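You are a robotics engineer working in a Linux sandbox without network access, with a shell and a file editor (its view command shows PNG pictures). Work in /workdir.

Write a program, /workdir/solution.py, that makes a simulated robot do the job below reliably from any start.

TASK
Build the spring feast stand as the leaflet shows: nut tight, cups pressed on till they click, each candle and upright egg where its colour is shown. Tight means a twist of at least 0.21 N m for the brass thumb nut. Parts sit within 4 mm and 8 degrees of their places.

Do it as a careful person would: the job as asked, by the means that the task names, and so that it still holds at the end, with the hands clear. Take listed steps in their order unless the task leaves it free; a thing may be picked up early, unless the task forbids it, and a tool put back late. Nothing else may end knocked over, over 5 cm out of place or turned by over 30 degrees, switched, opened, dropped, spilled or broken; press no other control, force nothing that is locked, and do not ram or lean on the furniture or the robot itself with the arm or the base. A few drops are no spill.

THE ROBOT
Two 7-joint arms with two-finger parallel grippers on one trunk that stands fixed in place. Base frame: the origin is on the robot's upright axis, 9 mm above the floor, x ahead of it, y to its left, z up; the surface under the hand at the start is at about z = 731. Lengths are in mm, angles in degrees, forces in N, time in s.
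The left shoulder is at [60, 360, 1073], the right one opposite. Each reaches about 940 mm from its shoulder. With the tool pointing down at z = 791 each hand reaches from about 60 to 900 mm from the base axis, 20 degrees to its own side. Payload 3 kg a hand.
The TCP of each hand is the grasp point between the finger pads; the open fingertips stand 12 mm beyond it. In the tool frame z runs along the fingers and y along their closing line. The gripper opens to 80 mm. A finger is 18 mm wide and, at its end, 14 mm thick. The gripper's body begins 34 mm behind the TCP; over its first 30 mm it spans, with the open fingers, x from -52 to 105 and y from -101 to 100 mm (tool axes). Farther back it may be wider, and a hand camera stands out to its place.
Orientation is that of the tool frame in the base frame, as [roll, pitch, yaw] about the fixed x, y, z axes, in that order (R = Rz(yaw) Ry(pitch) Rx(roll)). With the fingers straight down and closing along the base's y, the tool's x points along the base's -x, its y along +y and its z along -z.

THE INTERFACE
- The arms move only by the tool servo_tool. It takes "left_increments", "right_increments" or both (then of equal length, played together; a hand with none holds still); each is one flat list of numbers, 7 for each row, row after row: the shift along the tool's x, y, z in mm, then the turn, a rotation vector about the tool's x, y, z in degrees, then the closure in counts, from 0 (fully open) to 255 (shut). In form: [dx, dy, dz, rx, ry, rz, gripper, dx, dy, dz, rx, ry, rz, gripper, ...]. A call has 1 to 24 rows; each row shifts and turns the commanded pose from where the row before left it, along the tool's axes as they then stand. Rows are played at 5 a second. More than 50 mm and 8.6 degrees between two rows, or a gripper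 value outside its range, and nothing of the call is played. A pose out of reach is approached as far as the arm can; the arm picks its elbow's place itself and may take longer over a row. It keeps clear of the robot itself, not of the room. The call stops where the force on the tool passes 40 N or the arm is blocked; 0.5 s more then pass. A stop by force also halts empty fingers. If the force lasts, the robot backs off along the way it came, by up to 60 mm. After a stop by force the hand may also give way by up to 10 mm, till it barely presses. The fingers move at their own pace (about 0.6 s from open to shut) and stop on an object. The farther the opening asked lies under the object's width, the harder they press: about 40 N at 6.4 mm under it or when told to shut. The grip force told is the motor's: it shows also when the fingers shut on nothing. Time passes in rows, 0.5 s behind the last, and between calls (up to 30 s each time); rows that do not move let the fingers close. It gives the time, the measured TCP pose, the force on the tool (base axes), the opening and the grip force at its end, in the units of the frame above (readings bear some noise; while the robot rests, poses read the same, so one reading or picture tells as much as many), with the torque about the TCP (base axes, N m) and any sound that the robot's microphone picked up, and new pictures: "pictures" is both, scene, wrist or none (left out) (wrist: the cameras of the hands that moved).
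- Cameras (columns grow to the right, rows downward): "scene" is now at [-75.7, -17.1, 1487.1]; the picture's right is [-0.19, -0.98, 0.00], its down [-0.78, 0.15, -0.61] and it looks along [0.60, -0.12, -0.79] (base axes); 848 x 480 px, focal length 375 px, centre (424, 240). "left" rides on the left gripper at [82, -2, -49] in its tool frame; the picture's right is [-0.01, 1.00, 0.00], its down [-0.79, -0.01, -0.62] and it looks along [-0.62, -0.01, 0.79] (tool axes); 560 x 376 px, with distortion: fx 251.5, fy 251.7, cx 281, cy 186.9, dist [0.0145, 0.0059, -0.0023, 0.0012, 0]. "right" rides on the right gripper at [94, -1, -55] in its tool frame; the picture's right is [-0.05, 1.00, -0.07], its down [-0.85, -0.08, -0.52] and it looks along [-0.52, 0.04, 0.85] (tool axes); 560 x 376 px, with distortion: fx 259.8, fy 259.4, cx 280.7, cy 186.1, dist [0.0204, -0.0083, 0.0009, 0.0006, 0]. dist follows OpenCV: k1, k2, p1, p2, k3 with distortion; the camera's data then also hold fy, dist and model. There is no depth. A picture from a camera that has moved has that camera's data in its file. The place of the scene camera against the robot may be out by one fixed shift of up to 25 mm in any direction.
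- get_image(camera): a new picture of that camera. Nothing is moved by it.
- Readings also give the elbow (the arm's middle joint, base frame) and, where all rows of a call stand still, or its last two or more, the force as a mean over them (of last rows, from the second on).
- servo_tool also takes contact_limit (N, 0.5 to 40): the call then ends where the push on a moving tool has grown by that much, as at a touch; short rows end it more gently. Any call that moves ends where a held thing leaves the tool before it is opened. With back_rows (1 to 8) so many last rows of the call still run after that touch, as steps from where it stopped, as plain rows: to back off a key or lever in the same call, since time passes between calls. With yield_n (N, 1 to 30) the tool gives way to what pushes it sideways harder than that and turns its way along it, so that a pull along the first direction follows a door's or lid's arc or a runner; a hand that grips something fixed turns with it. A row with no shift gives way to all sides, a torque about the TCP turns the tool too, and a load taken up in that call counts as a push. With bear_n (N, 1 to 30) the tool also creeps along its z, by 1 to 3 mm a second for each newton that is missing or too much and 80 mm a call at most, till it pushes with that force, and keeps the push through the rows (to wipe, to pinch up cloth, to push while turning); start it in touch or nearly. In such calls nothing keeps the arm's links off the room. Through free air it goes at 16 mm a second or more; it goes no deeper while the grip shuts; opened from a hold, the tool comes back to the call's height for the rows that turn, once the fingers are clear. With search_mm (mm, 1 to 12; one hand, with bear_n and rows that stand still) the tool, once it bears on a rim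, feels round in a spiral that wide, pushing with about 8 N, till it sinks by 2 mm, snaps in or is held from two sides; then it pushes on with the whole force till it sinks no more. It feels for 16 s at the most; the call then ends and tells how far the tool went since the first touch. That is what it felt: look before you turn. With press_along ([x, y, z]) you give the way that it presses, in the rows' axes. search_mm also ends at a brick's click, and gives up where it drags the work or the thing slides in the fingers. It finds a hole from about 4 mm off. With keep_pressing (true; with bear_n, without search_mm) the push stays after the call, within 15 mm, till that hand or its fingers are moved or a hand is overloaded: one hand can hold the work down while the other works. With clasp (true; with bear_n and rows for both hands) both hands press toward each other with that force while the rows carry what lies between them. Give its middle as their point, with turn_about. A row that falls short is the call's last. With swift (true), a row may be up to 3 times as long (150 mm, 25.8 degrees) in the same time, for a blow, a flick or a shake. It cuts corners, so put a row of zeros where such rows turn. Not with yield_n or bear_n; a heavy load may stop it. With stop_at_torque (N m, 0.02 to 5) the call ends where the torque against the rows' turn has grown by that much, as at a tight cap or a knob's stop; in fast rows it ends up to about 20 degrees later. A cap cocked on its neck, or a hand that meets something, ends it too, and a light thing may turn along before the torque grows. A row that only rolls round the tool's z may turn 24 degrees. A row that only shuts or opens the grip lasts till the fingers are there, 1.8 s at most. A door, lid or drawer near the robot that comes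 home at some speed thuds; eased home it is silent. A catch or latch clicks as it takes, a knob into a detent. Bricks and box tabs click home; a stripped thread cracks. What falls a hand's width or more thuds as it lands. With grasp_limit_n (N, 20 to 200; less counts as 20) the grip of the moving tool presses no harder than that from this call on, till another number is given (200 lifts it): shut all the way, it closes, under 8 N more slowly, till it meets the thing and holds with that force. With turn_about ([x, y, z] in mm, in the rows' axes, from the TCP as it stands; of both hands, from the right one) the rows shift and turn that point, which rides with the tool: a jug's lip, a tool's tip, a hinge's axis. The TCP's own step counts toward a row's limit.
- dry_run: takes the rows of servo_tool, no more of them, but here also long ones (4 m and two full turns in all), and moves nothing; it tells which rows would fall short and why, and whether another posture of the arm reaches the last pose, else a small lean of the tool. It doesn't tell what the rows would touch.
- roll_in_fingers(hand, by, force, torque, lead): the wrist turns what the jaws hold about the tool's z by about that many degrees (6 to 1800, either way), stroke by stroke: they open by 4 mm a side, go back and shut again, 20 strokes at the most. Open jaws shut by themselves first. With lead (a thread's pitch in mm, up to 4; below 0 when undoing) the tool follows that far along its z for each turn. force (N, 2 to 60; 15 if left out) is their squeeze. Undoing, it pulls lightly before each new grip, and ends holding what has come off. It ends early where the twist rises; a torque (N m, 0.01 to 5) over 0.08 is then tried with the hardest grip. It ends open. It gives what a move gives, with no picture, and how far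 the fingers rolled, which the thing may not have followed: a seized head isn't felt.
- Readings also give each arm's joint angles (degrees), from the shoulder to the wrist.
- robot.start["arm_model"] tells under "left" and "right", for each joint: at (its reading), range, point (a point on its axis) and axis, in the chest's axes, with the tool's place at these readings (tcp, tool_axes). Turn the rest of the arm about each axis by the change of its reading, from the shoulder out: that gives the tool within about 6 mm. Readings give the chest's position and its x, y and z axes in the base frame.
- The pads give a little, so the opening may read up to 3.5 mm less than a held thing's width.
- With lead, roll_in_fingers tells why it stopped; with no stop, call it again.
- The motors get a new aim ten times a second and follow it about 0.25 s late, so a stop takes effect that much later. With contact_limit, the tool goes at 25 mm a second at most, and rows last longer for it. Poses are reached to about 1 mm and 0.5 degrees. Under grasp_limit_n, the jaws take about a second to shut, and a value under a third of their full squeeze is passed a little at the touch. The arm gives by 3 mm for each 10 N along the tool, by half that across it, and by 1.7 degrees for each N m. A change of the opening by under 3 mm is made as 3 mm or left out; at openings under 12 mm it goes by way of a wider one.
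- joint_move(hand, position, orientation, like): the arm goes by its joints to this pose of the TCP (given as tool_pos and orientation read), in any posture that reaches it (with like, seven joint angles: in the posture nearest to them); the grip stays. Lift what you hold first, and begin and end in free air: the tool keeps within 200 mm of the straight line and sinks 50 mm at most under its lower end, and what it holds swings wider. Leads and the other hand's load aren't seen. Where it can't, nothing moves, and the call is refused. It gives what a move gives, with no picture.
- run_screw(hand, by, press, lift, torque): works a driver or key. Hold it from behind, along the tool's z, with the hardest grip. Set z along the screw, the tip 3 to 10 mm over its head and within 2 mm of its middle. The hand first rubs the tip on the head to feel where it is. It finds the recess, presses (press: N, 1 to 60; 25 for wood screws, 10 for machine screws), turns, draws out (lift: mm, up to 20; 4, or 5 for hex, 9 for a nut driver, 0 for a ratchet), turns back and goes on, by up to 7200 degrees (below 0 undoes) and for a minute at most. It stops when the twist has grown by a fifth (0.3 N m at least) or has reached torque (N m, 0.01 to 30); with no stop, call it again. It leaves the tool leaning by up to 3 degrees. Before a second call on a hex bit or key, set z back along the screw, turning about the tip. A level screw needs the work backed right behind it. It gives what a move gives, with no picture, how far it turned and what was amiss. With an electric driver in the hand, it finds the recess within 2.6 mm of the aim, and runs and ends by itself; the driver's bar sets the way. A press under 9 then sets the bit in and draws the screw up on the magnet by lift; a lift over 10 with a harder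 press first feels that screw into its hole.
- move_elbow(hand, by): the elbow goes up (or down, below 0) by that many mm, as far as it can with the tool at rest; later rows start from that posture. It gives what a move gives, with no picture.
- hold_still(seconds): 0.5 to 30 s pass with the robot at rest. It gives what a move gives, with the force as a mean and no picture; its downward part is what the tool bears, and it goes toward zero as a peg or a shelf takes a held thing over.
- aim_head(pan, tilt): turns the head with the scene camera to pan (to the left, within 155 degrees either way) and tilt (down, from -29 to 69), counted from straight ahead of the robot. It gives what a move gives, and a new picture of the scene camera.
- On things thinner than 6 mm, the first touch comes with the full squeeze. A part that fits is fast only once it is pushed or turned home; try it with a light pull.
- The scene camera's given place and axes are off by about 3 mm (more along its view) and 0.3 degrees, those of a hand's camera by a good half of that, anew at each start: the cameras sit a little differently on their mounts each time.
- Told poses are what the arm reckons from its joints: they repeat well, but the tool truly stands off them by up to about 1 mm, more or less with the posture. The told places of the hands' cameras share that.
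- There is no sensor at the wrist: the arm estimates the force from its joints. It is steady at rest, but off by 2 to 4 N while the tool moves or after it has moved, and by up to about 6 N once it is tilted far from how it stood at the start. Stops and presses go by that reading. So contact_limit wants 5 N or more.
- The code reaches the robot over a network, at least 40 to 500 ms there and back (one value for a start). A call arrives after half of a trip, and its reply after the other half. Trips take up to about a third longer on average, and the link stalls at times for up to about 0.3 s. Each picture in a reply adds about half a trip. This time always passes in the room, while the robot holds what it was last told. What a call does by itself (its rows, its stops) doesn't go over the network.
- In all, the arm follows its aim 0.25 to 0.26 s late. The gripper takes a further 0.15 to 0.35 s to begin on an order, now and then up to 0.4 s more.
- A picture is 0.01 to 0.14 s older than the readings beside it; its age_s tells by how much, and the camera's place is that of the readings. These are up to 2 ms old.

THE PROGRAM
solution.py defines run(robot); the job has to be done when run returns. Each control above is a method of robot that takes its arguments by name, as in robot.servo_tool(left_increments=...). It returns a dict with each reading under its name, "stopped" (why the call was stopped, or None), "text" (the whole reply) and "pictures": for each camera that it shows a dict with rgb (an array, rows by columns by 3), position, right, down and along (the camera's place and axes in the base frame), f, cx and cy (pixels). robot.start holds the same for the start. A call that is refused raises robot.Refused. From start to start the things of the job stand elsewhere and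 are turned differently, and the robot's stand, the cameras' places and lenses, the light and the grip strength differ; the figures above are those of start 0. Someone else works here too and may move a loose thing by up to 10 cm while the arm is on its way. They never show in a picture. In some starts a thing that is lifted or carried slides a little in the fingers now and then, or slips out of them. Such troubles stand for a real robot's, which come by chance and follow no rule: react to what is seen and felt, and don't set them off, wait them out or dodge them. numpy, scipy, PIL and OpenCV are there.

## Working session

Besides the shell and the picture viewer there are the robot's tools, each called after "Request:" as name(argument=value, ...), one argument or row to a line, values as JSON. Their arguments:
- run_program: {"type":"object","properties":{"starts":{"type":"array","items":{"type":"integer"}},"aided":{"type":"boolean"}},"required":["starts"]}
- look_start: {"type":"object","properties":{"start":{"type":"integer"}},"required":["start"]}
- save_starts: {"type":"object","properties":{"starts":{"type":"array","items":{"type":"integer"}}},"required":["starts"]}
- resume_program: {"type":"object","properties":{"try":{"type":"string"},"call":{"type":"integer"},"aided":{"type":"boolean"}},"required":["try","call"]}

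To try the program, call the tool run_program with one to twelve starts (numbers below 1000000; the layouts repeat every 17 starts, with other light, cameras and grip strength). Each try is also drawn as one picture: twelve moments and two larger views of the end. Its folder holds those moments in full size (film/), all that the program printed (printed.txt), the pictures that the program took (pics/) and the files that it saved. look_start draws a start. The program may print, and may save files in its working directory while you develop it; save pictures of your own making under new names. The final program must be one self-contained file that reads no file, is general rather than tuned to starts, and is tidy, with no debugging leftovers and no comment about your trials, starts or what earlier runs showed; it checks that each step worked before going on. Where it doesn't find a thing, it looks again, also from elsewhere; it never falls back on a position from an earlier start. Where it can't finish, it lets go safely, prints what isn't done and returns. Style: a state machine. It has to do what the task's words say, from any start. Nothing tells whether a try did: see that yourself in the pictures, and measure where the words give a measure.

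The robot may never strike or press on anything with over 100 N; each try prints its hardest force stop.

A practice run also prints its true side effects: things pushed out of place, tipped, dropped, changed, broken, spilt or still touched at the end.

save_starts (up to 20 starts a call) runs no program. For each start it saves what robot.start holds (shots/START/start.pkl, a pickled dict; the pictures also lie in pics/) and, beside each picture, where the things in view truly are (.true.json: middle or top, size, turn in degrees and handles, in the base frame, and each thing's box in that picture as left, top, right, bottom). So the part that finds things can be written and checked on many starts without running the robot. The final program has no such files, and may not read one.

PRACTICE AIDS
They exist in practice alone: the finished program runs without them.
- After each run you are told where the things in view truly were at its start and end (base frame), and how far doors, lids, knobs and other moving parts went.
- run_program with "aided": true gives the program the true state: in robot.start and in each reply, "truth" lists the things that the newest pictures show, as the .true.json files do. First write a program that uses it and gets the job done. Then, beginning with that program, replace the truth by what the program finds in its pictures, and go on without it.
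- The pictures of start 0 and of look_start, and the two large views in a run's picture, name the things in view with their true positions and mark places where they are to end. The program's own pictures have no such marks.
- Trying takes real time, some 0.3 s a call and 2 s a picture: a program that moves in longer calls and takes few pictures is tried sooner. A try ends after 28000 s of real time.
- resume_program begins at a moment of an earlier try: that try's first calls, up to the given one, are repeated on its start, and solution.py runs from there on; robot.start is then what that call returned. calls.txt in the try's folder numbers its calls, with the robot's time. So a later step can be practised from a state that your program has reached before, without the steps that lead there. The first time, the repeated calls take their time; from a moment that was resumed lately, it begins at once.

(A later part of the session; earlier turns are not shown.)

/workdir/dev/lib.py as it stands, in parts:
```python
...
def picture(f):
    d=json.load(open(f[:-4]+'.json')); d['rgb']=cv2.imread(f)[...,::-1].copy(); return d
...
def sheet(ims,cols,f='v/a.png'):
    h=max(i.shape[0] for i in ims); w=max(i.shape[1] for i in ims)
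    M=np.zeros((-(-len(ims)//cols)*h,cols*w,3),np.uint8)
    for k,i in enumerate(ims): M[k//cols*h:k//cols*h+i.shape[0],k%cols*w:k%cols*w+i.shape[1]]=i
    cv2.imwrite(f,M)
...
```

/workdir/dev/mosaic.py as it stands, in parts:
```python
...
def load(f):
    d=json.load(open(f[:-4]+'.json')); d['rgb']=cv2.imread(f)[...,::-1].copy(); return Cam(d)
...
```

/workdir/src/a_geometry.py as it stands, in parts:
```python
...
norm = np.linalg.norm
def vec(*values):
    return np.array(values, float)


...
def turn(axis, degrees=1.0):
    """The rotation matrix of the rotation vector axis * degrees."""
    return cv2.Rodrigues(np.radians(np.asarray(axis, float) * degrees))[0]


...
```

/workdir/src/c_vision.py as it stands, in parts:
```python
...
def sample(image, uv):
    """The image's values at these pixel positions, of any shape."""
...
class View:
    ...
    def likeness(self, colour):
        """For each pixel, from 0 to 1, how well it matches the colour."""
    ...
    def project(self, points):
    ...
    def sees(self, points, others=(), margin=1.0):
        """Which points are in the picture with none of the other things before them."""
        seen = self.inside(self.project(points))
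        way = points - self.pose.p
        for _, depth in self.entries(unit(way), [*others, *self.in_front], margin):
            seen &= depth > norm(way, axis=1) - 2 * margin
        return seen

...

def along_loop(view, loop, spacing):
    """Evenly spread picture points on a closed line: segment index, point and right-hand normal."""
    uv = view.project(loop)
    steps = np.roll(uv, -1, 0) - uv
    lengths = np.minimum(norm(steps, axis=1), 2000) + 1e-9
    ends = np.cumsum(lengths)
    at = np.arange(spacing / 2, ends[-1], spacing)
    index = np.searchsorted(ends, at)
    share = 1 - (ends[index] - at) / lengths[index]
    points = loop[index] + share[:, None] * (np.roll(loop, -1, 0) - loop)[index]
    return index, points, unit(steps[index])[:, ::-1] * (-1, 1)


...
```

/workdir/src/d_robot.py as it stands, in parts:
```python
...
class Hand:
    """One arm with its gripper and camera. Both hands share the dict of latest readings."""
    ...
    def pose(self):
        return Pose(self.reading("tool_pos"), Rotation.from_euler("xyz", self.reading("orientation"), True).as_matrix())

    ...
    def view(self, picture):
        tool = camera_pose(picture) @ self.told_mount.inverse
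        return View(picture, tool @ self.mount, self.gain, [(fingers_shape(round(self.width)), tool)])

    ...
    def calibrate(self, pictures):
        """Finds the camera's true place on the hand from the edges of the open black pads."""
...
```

```bash
cd /workdir && cat dev/e7b.py | head -120; cat dev/e6.py | head -80; ls runs/014_start1 runs/014_start1/pics; python3 - <<'E'
import pickle
s,o,t=pickle.load(open('runs/014_start1/survey.pkl','rb'))
print(list(s.keys()))
for x in t: print(x)
E
```

```text
import pickle
np.set_printoptions(precision=2,suppress=True,linewidth=200)
def run(robot):
    LOG=open('log.txt','w')
    def log(*a): print(*a,file=LOG,flush=True)
    log('arm_model' in robot.start, list(robot.start['pictures']))
    R=pickle.load(open('/workdir/shots/0/start.pkl','rb')); L,Rh=Hand('left',robot,R),Hand('right',robot,R)
    for h in (L,Rh): h.calibrate([R['pictures'][h.name]])
    R.update(robot.start); L.aim,Rh.aim=L.pose,Rh.pose; L.opening=0
    L.gain=vec(.87,.95,1.25); Rh.gain=vec(.97,.98,1.06)
    def st(h,tag,r): log(tag,h.pose.p,round(h.pose.yaw),'F',h.reading('wrist_force'),'Mz',h.reading('moment')[2],'w',h.width,'j7',h.reading('joint angles')[6],(r['stopped'] or '')[8:70],r.get('heard',''))
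    def stand(S):
        F=fit_shape(shape_of('stand'),S,[L.look()],[(shape_of('hub'),S@level(82.4*Z)),(shape_of('dish'),S@level(102.4*Z))],slack=(5,5,.01,.01,.01,5)); log('stand',F.pose.p,round(F.pose.yaw,1),round(F.support,2)); return F.pose
    h=Rh; h.opening=0
    def ex(r): return {a[:22]:(b[:60] if isinstance(b,str) else b) for a,b in r.items() if 'allow' not in a and not a.startswith(('left_','right_','chest','head','stopped in')) and a not in('text','pictures','truth','time_s') and b is not None} or ''
    def step(d):
        r=h.call('servo_tool',right_increments=[0,0,d,0,0,0,255]); F=h.reading('wrist_force'); print(f'{h.pose.p[2]-800:.1f}:{F[2]:.0f}({F[0]:.0f},{F[1]:.0f})',ex(r),end='',file=LOG); return F[2]
    def rep(t,r): log(t,h.pose.p,h.reading('wrist_force'),ex(r))
    P=h.pose; P=Pose([*P.p[:2],868],P.R); rep('on',h.move(P,pace=.05))
    N=Pose([465.7,-224.4,868],P.R); rep('nominal',h.move(N,pace=.03))
    for k in range(12):
        if step(2)>24: break
    log()
    for rx,ry in ((6,0),(-12,0),(6,6),(0,-12),(0,6)):
        rep((rx,ry),h.call('servo_tool',right_increments=[0,0,0,rx/12,ry/12,0,255]*12,turn_about=[0,0,24]))
    rep('spin',h.call('servo_tool',right_increments=[0,0,0,0,0,4,255]*24))
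    log('\npull')
    for k in range(24):
        if step(-1.5)<-6: break
    h.look()
import pickle
np.set_printoptions(precision=2,suppress=True,linewidth=200)
def run(robot):
    LOG=open('log.txt','w')
    def log(*a): print(*a,file=LOG,flush=True)
    log('arm_model' in robot.start, list(robot.start['pictures']))
    R=pickle.load(open('/workdir/shots/0/start.pkl','rb')); L,Rh=Hand('left',robot,R),Hand('right',robot,R)
    for h in (L,Rh): h.calibrate([R['pictures'][h.name]])
    R.update(robot.start); L.aim,Rh.aim=L.pose,Rh.pose; L.opening=0
    L.gain=vec(.87,.95,1.25); Rh.gain=vec(.97,.98,1.06)
    def st(h,tag,r): log(tag,h.pose.p,round(h.pose.yaw),'F',h.reading('wrist_force'),'Mz',h.reading('moment')[2],'w',h.width,'j7',h.reading('joint angles')[6],(r['stopped'] or '')[8:70],r.get('heard',''))
    def stand(S):
        F=fit_shape(shape_of('stand'),S,[L.look()],[(shape_of('hub'),S@level(82.4*Z)),(shape_of('dish'),S@level(102.4*Z))],slack=(5,5,.01,.01,.01,5)); log('stand',F.pose.p,round(F.pose.yaw,1),round(F.support,2)); return F.pose
    S=stand(level([445.44,-132.15,732.18],11.8))
    g=Pose([.88,-.48,14.59],DOWN); T=S@level(117.2*Z,-60)@g.inverse
    L.move(T.shifted(18*Z)); st(L,'down',L.move(T,contact_limit=6))
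    def rows(n,rz,c): return [0,0,0,0,0,rz,c]*n
    op=255*(1-37/80)
    st(L,'first',L.call('servo_tool',left_increments=rows(4,20,255),bear_n=6))
    def stroke(n,per,press,squeeze,**k):
        L.grip(37); z=L.pose.p[2]
        L.move(Pose([*S.p[:2],z],turn(Z,L.pose.yaw+180+(90-L.reading('joint angles')[6])/2)@DOWN))
        L.move(Pose([*S.p[:2],z],turn(Z,L.pose.yaw+180+(90-L.reading('joint angles')[6]))@DOWN)); L.move(Pose([*S.p[:2],z],turn(Z,L.pose.yaw+175)@DOWN))
        L.grip(0,grasp_limit_n=squeeze); m=L.reading('moment')[2]
        r=L.call('servo_tool',left_increments=rows(4,0,255)+rows(n,per,255),bear_n=press,**k); st(L,f'turn {m}',r)
        L.call('servo_tool',left_increments=[0,0,-.33*L.reading('wrist_force')[2],0,0,0,255]); log('   back',L.pose.p[2],L.reading('wrist_force')[2]); return r
    for k in range(14):
        r=stroke(20,9,12,25,stop_at_torque=.5)
        if r['stopped']: break
    L.grip(37); S=stand(S)
    for sq,tq in ((20,2),(30,.7),(40,.7)):
        stroke(10,2,20,sq,stop_at_torque=tq); L.grip(37); S=stand(S)
    L.move(L.pose.shifted(40*Z),pace=.3); log('nut',S.local(fit_shape(shape_of('nut'),S@level(117*Z),[L.look()],slack=(.01,.01,3,.1,.1,.1)).pose.p))
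    L.move(L.pose.shifted(100*Z),Pose([400,350,1050],DOWN))
    h=Rh; sh=shape_of('cup'); P=level([421.7,-680.8,730.8]); G=Pose(24.5*Z,DOWN); h.opening=36
    h.move((P@G).shifted(250*Z),(P@G).shifted(14*Z)); h.move(P@G,contact_limit=10); h.grip(0,grasp_limit_n=40); g=h.pose.inverse@P; h.move(h.pose.shifted(250*Z))
    g=h.pose.inverse@fit_shape(sh,h.pose@g,[h.look()],slack=(2,2,.01,1,1,1)).pose
    A=S@level(QUARTERS[3]@X*SOCKET_CIRCLE+(FLANGE_TOP+HUB_HEIGHT)*Z,-90); t=A@level([ARM_REACH,0,DISC_TOP],90); vs=[]
    h.move((t@g.inverse).shifted(130*Z))
    for d in ([50,30,50],[-10,20,40]): h.move((t@g.inverse).shifted(d)); vs.append(h.look())
    f=fit_shape(shape_of('arm'),A,vs,[(shape_of('dish'),S@level(102.4*Z)),(shape_of('hub'),S@level(82.4*Z))],reaches=(14,8,5,3,2)); log('arm',A.local(f.pose.p),turn_vector(A.R.T@f.pose.R),f.support); t=f.pose@level([ARM_REACH,0,DISC_TOP],90)
    T=t@g.inverse; log('goal',T.p); h.move(T.shifted(40*Z),T.shifted(10*Z),pace=.5); st(h,'touch',h.move(T.shifted(-3*Z),contact_limit=6)); h.look()
    for k in range(12):
        r=h.call('servo_tool',right_increments=[0,0,1.5,0,0,0,255]); st(h,'press',r)
        if h.reading('wrist_force')[2]>27: break
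    h.look(); st(h,'back',h.call('servo_tool',right_increments=[0,0,-8,0,0,0,255]))
    st(h,'open',h.grip(34)); h.move(h.pose.shifted(40*Z),pace=.3); vs=[h.look()]; h.move(h.pose.shifted([50,20,0])); vs.append(h.look())
    f=fit_shape(sh,t,vs); log('cup',A.local(f.pose.p),turn_vector(t.R.T@f.pose.R),f.support,f.pose.tilt); t=f.pose
    f=fit_shape(shape_of('arm'),A,vs,[(shape_of('dish'),S@level(102.4*Z)),(sh,t)],reaches=(14,8,5,3,2)); log('arm',A.local(f.pose.p),turn_vector(A.R.T@f.pose.R),f.support,f.pose.local(t.p))
    sh=shape_of('candle','yellow'); P=level([516.2,-557.7,739.5],-60); G=Pose(68*Z,DOWN)
    h.move(h.pose.shifted(100*Z),(P@G).shifted(200*Z),(P@G).shifted(14*Z)); h.move(P@G,contact_limit=10); h.grip(0,grasp_limit_n=25); g=h.pose.inverse@P; h.move(h.pose.shifted(220*Z))
    g=h.pose.inverse@fit_shape(sh,h.pose@g,[h.look()],slack=(2,2,.01,3,3,1)).pose; T=t@g.inverse
    h.move(T.shifted(110*Z),T.shifted(36*t.R[:,2])); st(h,'candle',h.move(T,contact_limit=6)); log('candle foot in cup',t.local((h.pose@g).p)); h.grip(34); h.move(h.pose.shifted(60*Z),pace=.3); vs=[h.look()]; h.move(h.pose.shifted([-60,0,0])); vs.append(h.look())
    f=fit_shape(sh,t@level(10*Z),vs,[(shape_of('cup'),t)]); log('candle',t.local(f.pose.p),f.pose.tilt,f.support)
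    h.move(Pose([400,-560,1080],DOWN))
    for yaw in (0,):
        C=turn(Z,yaw)@turn(Y,-35)@DOWN@L.mount.R; L.move(Pose(S([0,-50,125])-170*C[:,2],C)@L.mount.inverse,pace=.6); L.look()
runs/014_start1:
calls.txt
film
film.png
pics
printed.txt
solution.py
survey.pkl

runs/014_start1/pics:
000_left.json
000_left.png
000_right.json
000_right.png
000_scene.json
000_scene.png
007_left.json
007_left.png
009_left.json
009_left.png
012_left.json
012_left.png
014_left.json
014_left.png
016_right.json
016_right.png
019_right.json
019_right.png
021_right.json
021_right.png
023_right.json
023_right.png
['stopped', 'text', 'time_s', 'left_tool_pos', 'left_orientation', 'left_wrist_force', 'left_moment', 'left_gripper_width', 'left_gripper_force', 'left_joint angles', 'left_elbow', 'right_tool_pos', 'right_orientation', 'right_wrist_force', 'right_moment', 'right_gripper_width', 'right_gripper_force', 'right_joint angles', 'right_elbow', 'chest position', 'chest axes', 'truth', 'pictures', 'arm_model']
{'name': 'copper feast stand', 'centre': [475.0, 21.0, 796.0], 'size': [242.0, 242.0, 124.0], 'yaw': -100.0, 'tilt': 0, 'foot_top_z': [734.0, 858.0]}
{'name': 'walnut hub block', 'centre': [395.0, 315.0, 752.0], 'size': [49.0, 49.0, 19.0], 'yaw': 70.0, 'tilt': 0, 'foot_top_z': [743.0, 762.0]}
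{'name': 'copper top dish', 'centre': [381.0, 420.0, 756.0], 'size': [92.0, 92.0, 26.0], 'yaw': -121.0, 'tilt': 0, 'foot_top_z': [743.0, 769.0]}
{'name': 'ribboned wheat pot', 'centre': [632.0, 127.0, 761.0], 'size': [53.0, 53.0, 83.0], 'yaw': -176.0, 'tilt': 91, 'foot_top_z': [726.0, 795.0]}
{'name': 'brass candle arm', 'centre': [718.0, 237.0, 748.0], 'size': [85.0, 17.0, 35.0], 'yaw': 172.0, 'tilt': 6, 'foot_top_z': [725.0, 770.0]}
{'name': 'red feast candle', 'centre': [546.0, -380.0, 783.0], 'size': [19.0, 19.0, 80.0], 'yaw': 81.0, 'tilt': 0, 'foot_top_z': [743.0, 823.0]}
{'name': 'red wooden egg', 'centre': [490.0, -485.0, 759.0], 'size': [38.0, 38.0, 49.0], 'yaw': 120.0, 'tilt': 0, 'foot_top_z': [734.0, 783.0]}
{'name': 'brass candle arm', 'centre': [798.0, 312.0, 748.0], 'size': [85.0, 17.0, 35.0], 'yaw': 161.0, 'tilt': 6, 'foot_top_z': [725.0, 770.0]}
{'name': 'blue feast candle', 'centre': [538.0, -241.0, 783.0], 'size': [19.0, 19.0, 80.0], 'yaw': -26.0, 'tilt': 0, 'foot_top_z': [743.0, 823.0]}
{'name': 'blue wooden egg', 'centre': [467.0, -282.0, 769.0], 'size': [38.0, 38.0, 49.0], 'yaw': -35.0, 'tilt': 0, 'foot_top_z': [745.0, 794.0]}
{'name': 'brass candle arm', 'centre': [498.0, 505.0, 749.0], 'size': [85.0, 17.0, 35.0], 'yaw': 93.0, 'tilt': 16, 'foot_top_z': [721.0, 778.0]}
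{'name': 'green feast candle', 'centre': [541.0, -280.0, 783.0], 'size': [19.0, 19.0, 80.0], 'yaw': 118.0, 'tilt': 0, 'foot_top_z': [743.0, 823.0]}
{'name': 'green wooden egg', 'centre': [504.0, -190.0, 767.0], 'size': [38.0, 38.0, 49.0], 'yaw': -53.0, 'tilt': 0, 'foot_top_z': [743.0, 792.0]}
{'name': 'brass candle arm', 'centre': [315.0, 349.0, 748.0], 'size': [85.0, 17.0, 35.0], 'yaw': 100.0, 'tilt': 6, 'foot_top_z': [725.0, 770.0]}
{'name': 'yellow feast candle', 'centre': [536.0, -441.0, 783.0], 'size': [19.0, 19.0, 80.0], 'yaw': 33.0, 'tilt': 0, 'foot_top_z': [743.0, 823.0]}
{'name': 'yellow wooden egg', 'centre': [459.0, -346.0, 769.0], 'size': [38.0, 38.0, 49.0], 'yaw': 87.0, 'tilt': 0, 'foot_top_z': [745.0, 794.0]}
```

View /workdir/start0/pics/000_scene.png

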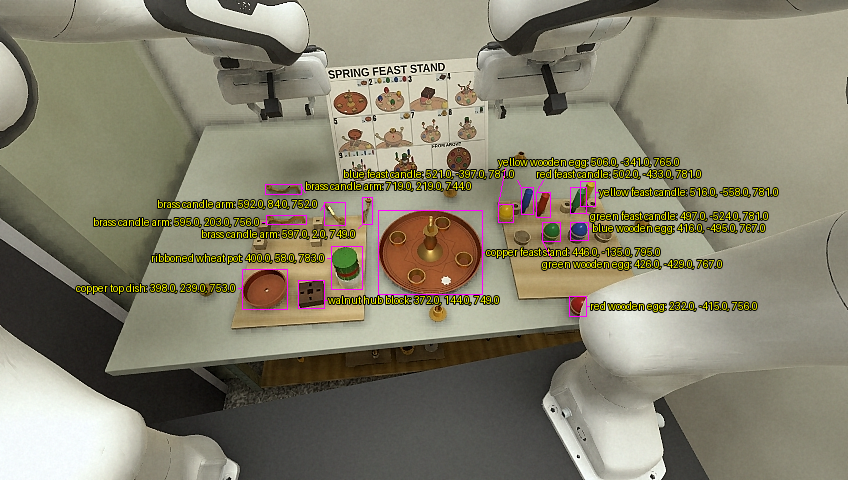

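```bash
cd /workdir && python3 dev/mont.py v/a.png 2 1.3 1 runs/014_start1/pics/0{07,09,12,14}_left.png runs/014_start1/pics/0{16,19,21,23}_right.png; cat dev/mont.py; cat dev/t4.py | head -40; cat runs/014_start1/printed.txt | head -30
```

```text
import sys, cv2, numpy as np, glob
# usage: mont.py out cols scale flip files...
out,cols,sc,flip=sys.argv[1],int(sys.argv[2]),float(sys.argv[3]),sys.argv[4]
ims=[]
for f in sys.argv[5:]:
    crop=None
    if ':' in f: f,c=f.split(':'); crop=[int(x) for x in c.split(',')]
    im=cv2.imread(f)
    if crop: im=im[crop[1]:crop[3],crop[0]:crop[2]]
    if flip=='1': im=im[::-1,::-1]
    im=cv2.resize(im,None,fx=sc,fy=sc,interpolation=cv2.INTER_CUBIC if sc>1 else cv2.INTER_AREA)
    cv2.putText(im,f.split('/')[-1][:-4],(3,12),0,0.45,(255,0,255),1)
    ims.append(im)
h=max(i.shape[0] for i in ims); w=max(i.shape[1] for i in ims)
rows=(len(ims)+cols-1)//cols
M=np.zeros((rows*h,cols*w,3),np.uint8)
for k,i in enumerate(ims): M[k//cols*h:k//cols*h+i.shape[0],k%cols*w:k%cols*w+i.shape[1]]=i
cv2.imwrite(out,M)
exec(open('/workdir/dev/lib.py').read())
st=pickle.load(open(f'shots/0/start.pkl','rb')); H=Hand('left',None,st); H.calibrate([st['pictures']['left']]); H.gain=vec(.87,.95,1.25)
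S=level([446.23,-135.23,732.18],12.2)
tags=sorted(glob.glob('runs/008_start0/p*[a-z].png'),key=lambda f:int(''.join(c for c in f.split('/')[-1] if c.isdigit())))
for f,t in list(zip(sorted(glob.glob('runs/008_start0/pics/*left.png'))[1:],tags))[:24]:
    if 'pre' in t or 'held' in t: continue
    v=H.view(picture(f)); n=int(''.join(c for c in t.split('/')[-1] if c.isdigit()))
    oth=[(shape_of('hub'),S@level(82.4*Z))]+([(shape_of('dish'),S@level(102.4*Z))] if n>45 else [])
    F=fit_shape(shape_of('stand'),S,[v],oth,slack=(5,5,.01,.01,.01,5)); S=F.pose
    F2=fit_shape(shape_of('stand'),S,[v],oth,slack=(5,5,5,.01,.01,5))
    print(t[16:],S.p,round(S.yaw,1),round(F.support,2),F2.pose.p)
J=pickle.load(open('runs/007_start0/joints.pkl','rb'))
HH={h:Hand(h,None,st) for h in('left','right')}
for h,c,k,j0,p0,j1 in J:
    if c!='servo_tool': continue
    rows=np.reshape(k[h+'_increments'],(-1,7)); P=Pose(**p0); j=j0
    if np.abs(j1-j0).max()<25: continue
    for r in rows:
        P=P@Pose(r[:3],turn(r[3:6]))
        if j is not None: j=HH[h].linkage.solve(j,P)
    print(h[0],j1.round(),None if j is None else (j-j1).round())
```

View /workdir/v/a.png

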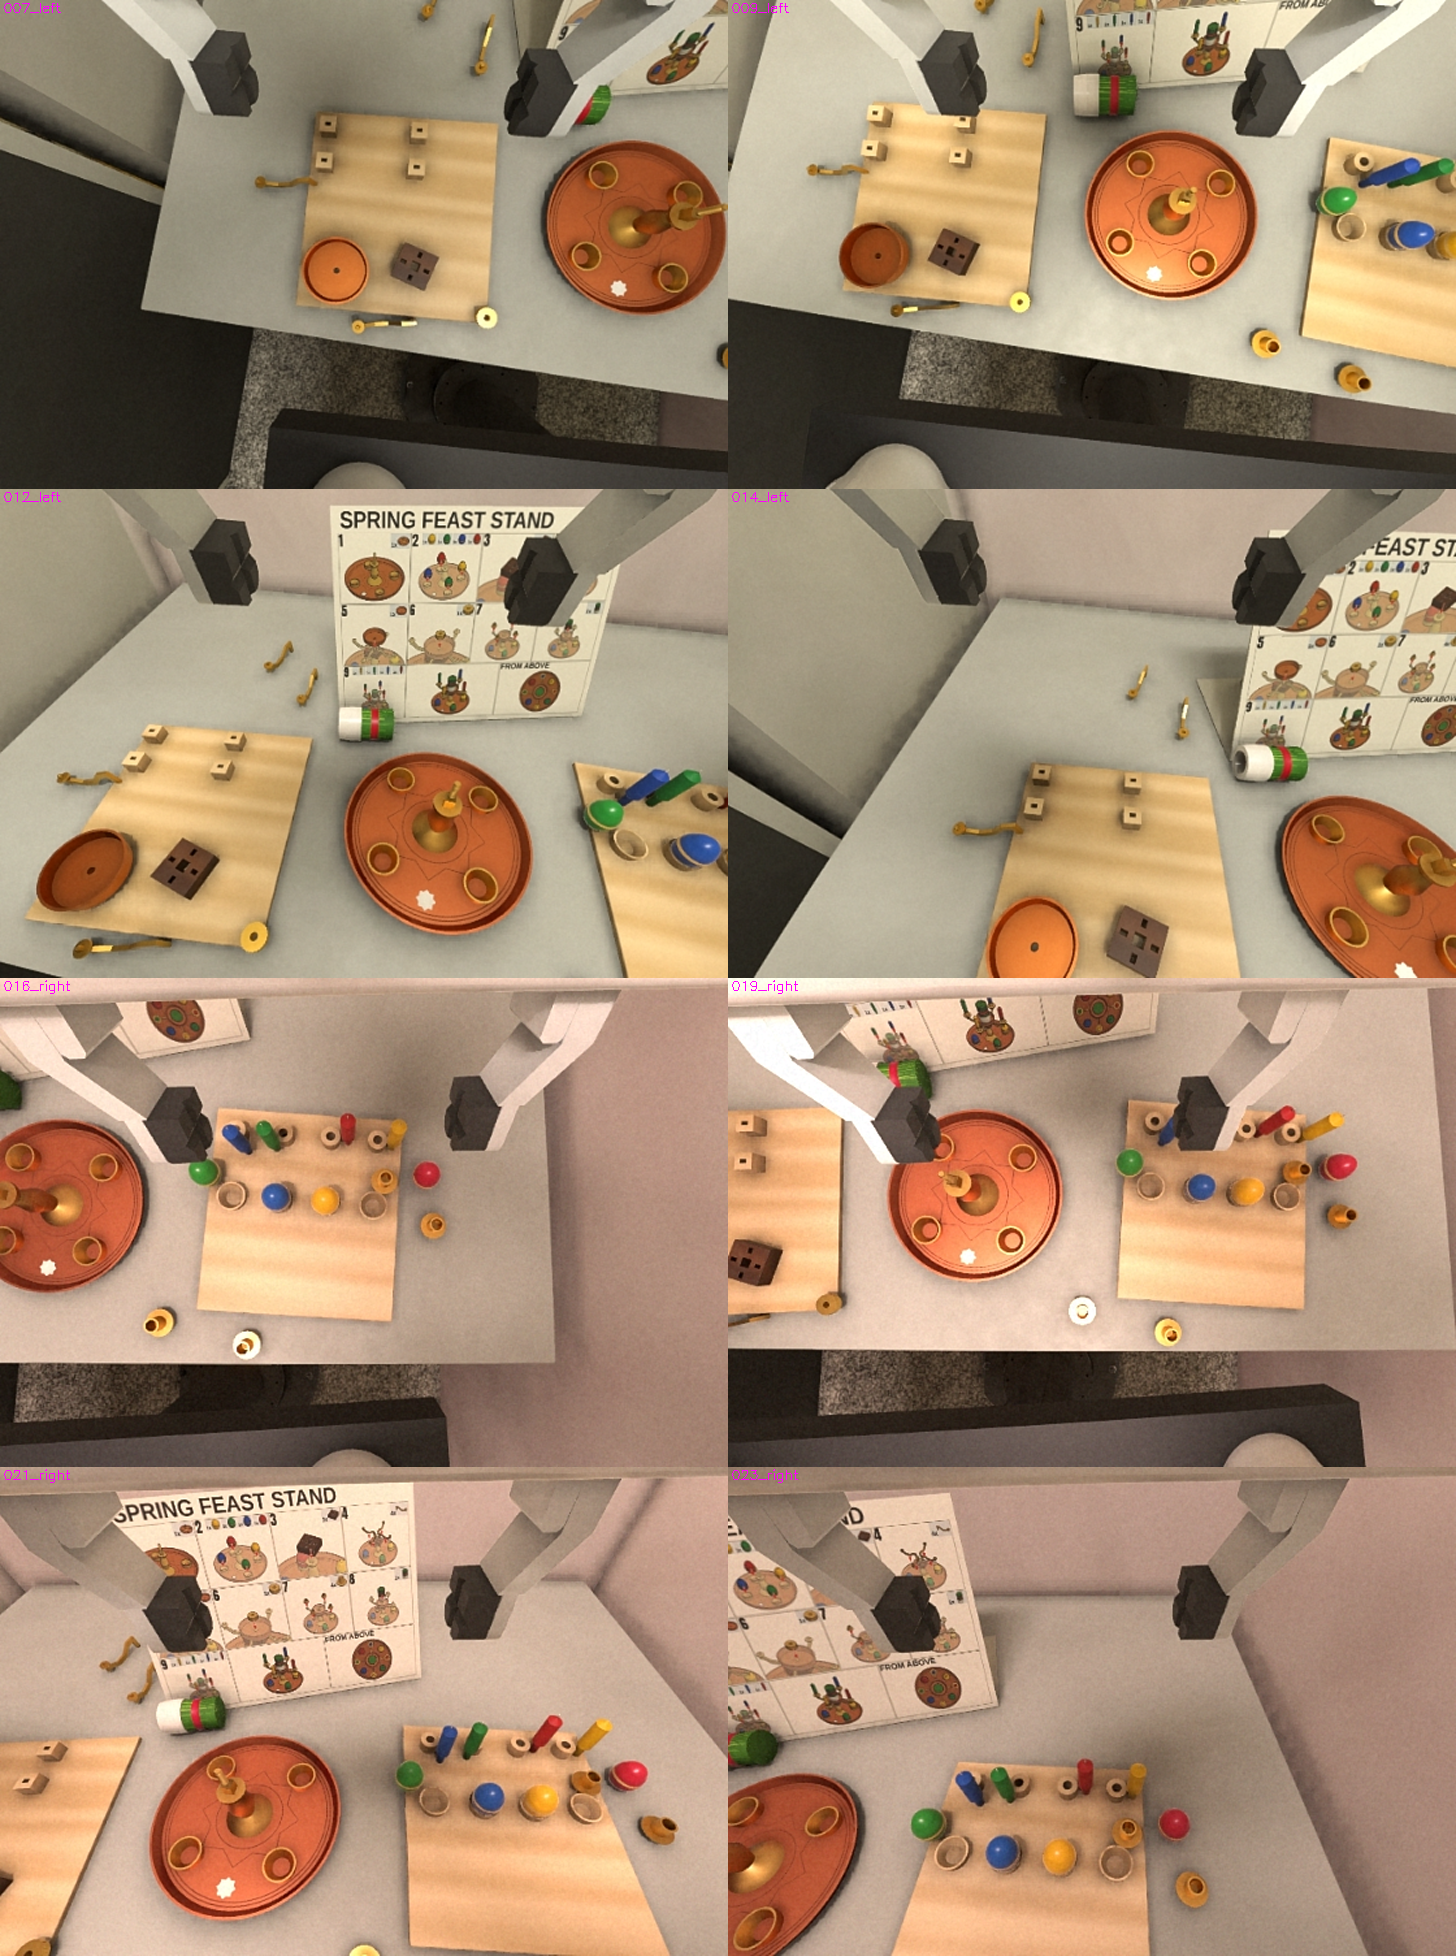

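```bash
cd /workdir && cat >> dev/lib.py <<'E'
def survey(n):
    """hands, [(hand,view)], truth for a stored survey"""
    f=sorted(glob.glob(f'/workdir/runs/*_start{n}/survey.pkl'))
    if f: st,pics,truth=pickle.load(open(f[-1],'rb'))
    else:
        st=pickle.load(open(f'/workdir/shots/{n}/start.pkl','rb')); truth=pickle.load(open(f'/workdir/runs/004_start{n}/truth.pkl','rb'))
        pics=[(h,picture(g)) for h in('left','right') for g in sorted(glob.glob(f'/workdir/runs/004_start{n}/pics/*{h}.png'))[1:]]
    H={h:Hand(h,None,st) for h in('left','right')}
    for h in H.values(): h.calibrate([p for k,p in pics if k==h.name]); h.gain=table_gain([h.view(p) for k,p in pics if k==h.name])
    return H,[H[k].view(p) for k,p in pics],truth
E
python3 - <<'E'
import re
s=open('/workdir/src/c_vision.py').read()
s=s.replace('''def along_loop(''','''def table_gain(views):
    """The gains that turn the table, which fills most of these views, a middle grey."""
    spots = np.mgrid[350:800:8.0, -450:450:8.0, 735:736].reshape(3, -1).T
    rgb = np.vstack([sample(view.raw, view.project(spots[view.sees(spots)])) for view in views]).astype(float) + 1
    grey = np.ones(3)
    for spread in (0.35, 0.15, 0.08):
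        plain = np.ptp(rgb / grey, axis=1) < spread * np.max(rgb / grey, axis=1)
        grey = np.median(rgb[plain], axis=0) if plain.any() else grey
    return 150 / grey


def along_loop(''')
open('/workdir/src/c_vision.py','w').write(s)
E
cat > dev/t5.py <<'E'
exec(open('/workdir/dev/lib.py').read())
for n in (0,1,2,3,4,5,6,7,8,11,13,16):
    H,V,T=survey(n)
    if n in(0,): print(type(T),len(T),list(T)[:2] if not isinstance(T,dict) else list(T.items())[:2]); print([v.pose.p.round() for v in V])
    print(n,len(V),[h.gain for h in H.values()],len(T))
E
python3 dev/t5.py | cut -c1-900
```

```text
<class 'list'> 16 [{'name': 'copper feast stand', 'centre': [446.0, -135.0, 795.0], 'size': [253.0, 253.0, 130.0], 'yaw': -78.0, 'tilt': 0, 'foot_top_z': [731.0, 860.0]}, {'name': 'walnut hub block', 'centre': [372.0, 144.0, 749.0], 'size': [51.0, 51.0, 20.0], 'yaw': -91.0, 'tilt': 0, 'foot_top_z': [739.0, 759.0]}]
[array([ 460.,  465., 1118.]), array([ 556.,  359., 1121.]), array([ 530.,  118., 1114.]), array([ 379.,  118., 1062.]), array([ 378.,  358., 1060.]), array([ 377.,  501., 1059.]), array([ 558., -602., 1120.]), array([ 539., -362., 1118.]), array([ 513., -121., 1113.]), array([ 362., -121., 1062.]), array([ 362., -362., 1063.]), array([ 362., -600., 1063.])]
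0 12 [array([0.79, 0.86, 1.09]), array([0.93, 1.01, 1.15])] 16
1 8 [array([0.81, 0.84, 0.96]), array([0.75, 0.86, 0.97])] 16
2 12 [array([0.96, 1.02, 1.07]), array([1.04, 1.03, 1.19])] 16
3 12 [array([0.82, 0.87, 1.02]), array([0.96, 0.97, 1.17])] 16
4 12 [array([0.76, 0.76, 0.91]), array([0.96, 0.96, 1.05])] 17
5 12 [array([1.03, 1.15, 1.22]), array([0.97, 1.09, 1.26])] 16
6 12 [array([1.21, 1.24, 1.44]), array([0.93, 0.99, 1.19])] 17
7 12 [array([1.  , 1.09, 1.2 ]), array([0.97, 1.06, 1.04])] 17
8 12 [array([1.13, 1.16, 1.25]), array([0.96, 1.03, 1.22])] 16
11 8 [array([1.09, 1.09, 1.33]), array([1.13, 1.14, 1.12])] 16
13 8 [array([0.88, 0.9 , 1.14]), array([0.88, 0.96, 1.1 ])] 16
16 8 [array([0.75, 0.72, 0.88]), array([0.8 , 0.8 , 0.96])] 16
```

```bash
cd /workdir && cat > dev/t5.py <<'E'
exec(open('/workdir/dev/lib.py').read())
ims=[]
PC={'brass':(0,160,255),'red':(0,0,255),'green':(0,255,0),'blue':(255,0,0),'copper':(255,0,255),'walnut':(255,255,0)}
for n,ks in ((1,(1,4)),(16,(1,5)),(11,(0,4))):
    H,V,T=survey(n)
    for k in ks:
        v=V[k]; a=np.clip(v.rgb,0,255).astype(np.uint8)[::-1,::-1,::-1]; b=np.zeros(a.shape)
        for c,col in PC.items(): b+=v.likeness(c)[::-1,::-1,None]*col
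        ims+=[a[:310,40:520],b.clip(0,255).astype(np.uint8)[:310,40:520]]
sheet(ims,4)
D={}
for n in (0,1,2,3,4,5,6,7,8,11,13,16):
    H,V,T=survey(n)
    for t in T:
        nm=t['name']; c=vec(*t['centre'])
        if 'arm' in nm: continue
        offs={nm:[0,0,0]}
        if 'stand' in nm: offs={'tray':turn(Z,t['yaw'])@vec(70,0,-58)}
        if 'dish' in nm: offs={'dish':[20,0,0],'board':[100,0,-13]}
        if 'hub' in nm: offs={'hub':turn(Z,t['yaw'])@vec(15,15,10)}
        if 'pot' in nm: offs={'pottop':[0,0,43]} if t['tilt']<9 else {}
        for k,o in offs.items():
            for v in V:
                p=(c+o)[None]
                if v.sees(p)[0] and norm(p-v.pose.p)<520:
                    h=cv2.cvtColor(sample(v.rgb,v.project(p))[None],cv2.COLOR_RGB2HSV)[0,0]; h[0]-=360*(h[0]>300); D.setdefault(k,[]).append(h)
for k,a in D.items(): a=np.array(a); print(k.ljust(22),*[np.percentile(a[:,i],[5,20,50,80,95]).round(2 if i==1 else 0) for i in range(3)])
E
python3 dev/t5.py | cut -c1-900
```

```text
tray                   [17. 19. 23. 26. 33.] [0.54 0.63 0.7  0.76 0.79] [125. 135. 164. 195. 236.]
hub                    [ 6. 11. 15. 19. 24.] [0.17 0.23 0.28 0.37 0.4 ] [ 60.  67.  81.  98. 111.]
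dish                   [14. 16. 21. 24. 27.] [0.58 0.67 0.73 0.77 0.8 ] [111. 133. 158. 198. 244.]
board                  [30. 32. 37. 40. 41.] [0.25 0.28 0.34 0.4  0.61] [119. 148. 178. 200. 221.]
pottop                 [100. 103. 106. 112. 114.] [0.47 0.5  0.53 0.57 0.65] [ 89. 107. 126. 147. 161.]
red feast candle       [-5. -1.  1.  8. 11.] [0.71 0.74 0.8  0.84 0.91] [ 87.  95. 108. 122. 150.]
red wooden egg         [-8.  0.  2.  7.  9.] [0.68 0.74 0.79 0.85 0.89] [115. 124. 143. 159. 179.]
blue feast candle      [222. 223. 225. 228. 230.] [0.55 0.62 0.67 0.72 0.77] [ 68.  81.  94. 117. 136.]
blue wooden egg        [221. 223. 225. 227. 228.] [0.65 0.7  0.71 0.75 0.78] [116. 125. 142. 162. 183.]
green feast candle     [110. 114. 120. 126. 129.] [0.5  0.56 0.59 0.65 0.69] [ 59.  68.  74.  87. 104.]
green wooden egg       [119. 123. 128. 133. 137.] [0.55 0.58 0.62 0.65 0.68] [ 81.  90. 100. 113. 127.]
yellow feast candle    [38. 39. 41. 45. 47.] [0.79 0.85 0.93 0.96 0.99] [108. 120. 137. 158. 183.]
yellow wooden egg      [42. 42. 45. 48. 49.] [0.74 0.83 0.9  0.96 1.  ] [138. 158. 181. 204. 223.]
brass thumb nut        [32. 37. 39. 40. 50.] [0.33 0.46 0.64 0.72 0.77] [ 80. 110. 146. 176. 225.]
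```

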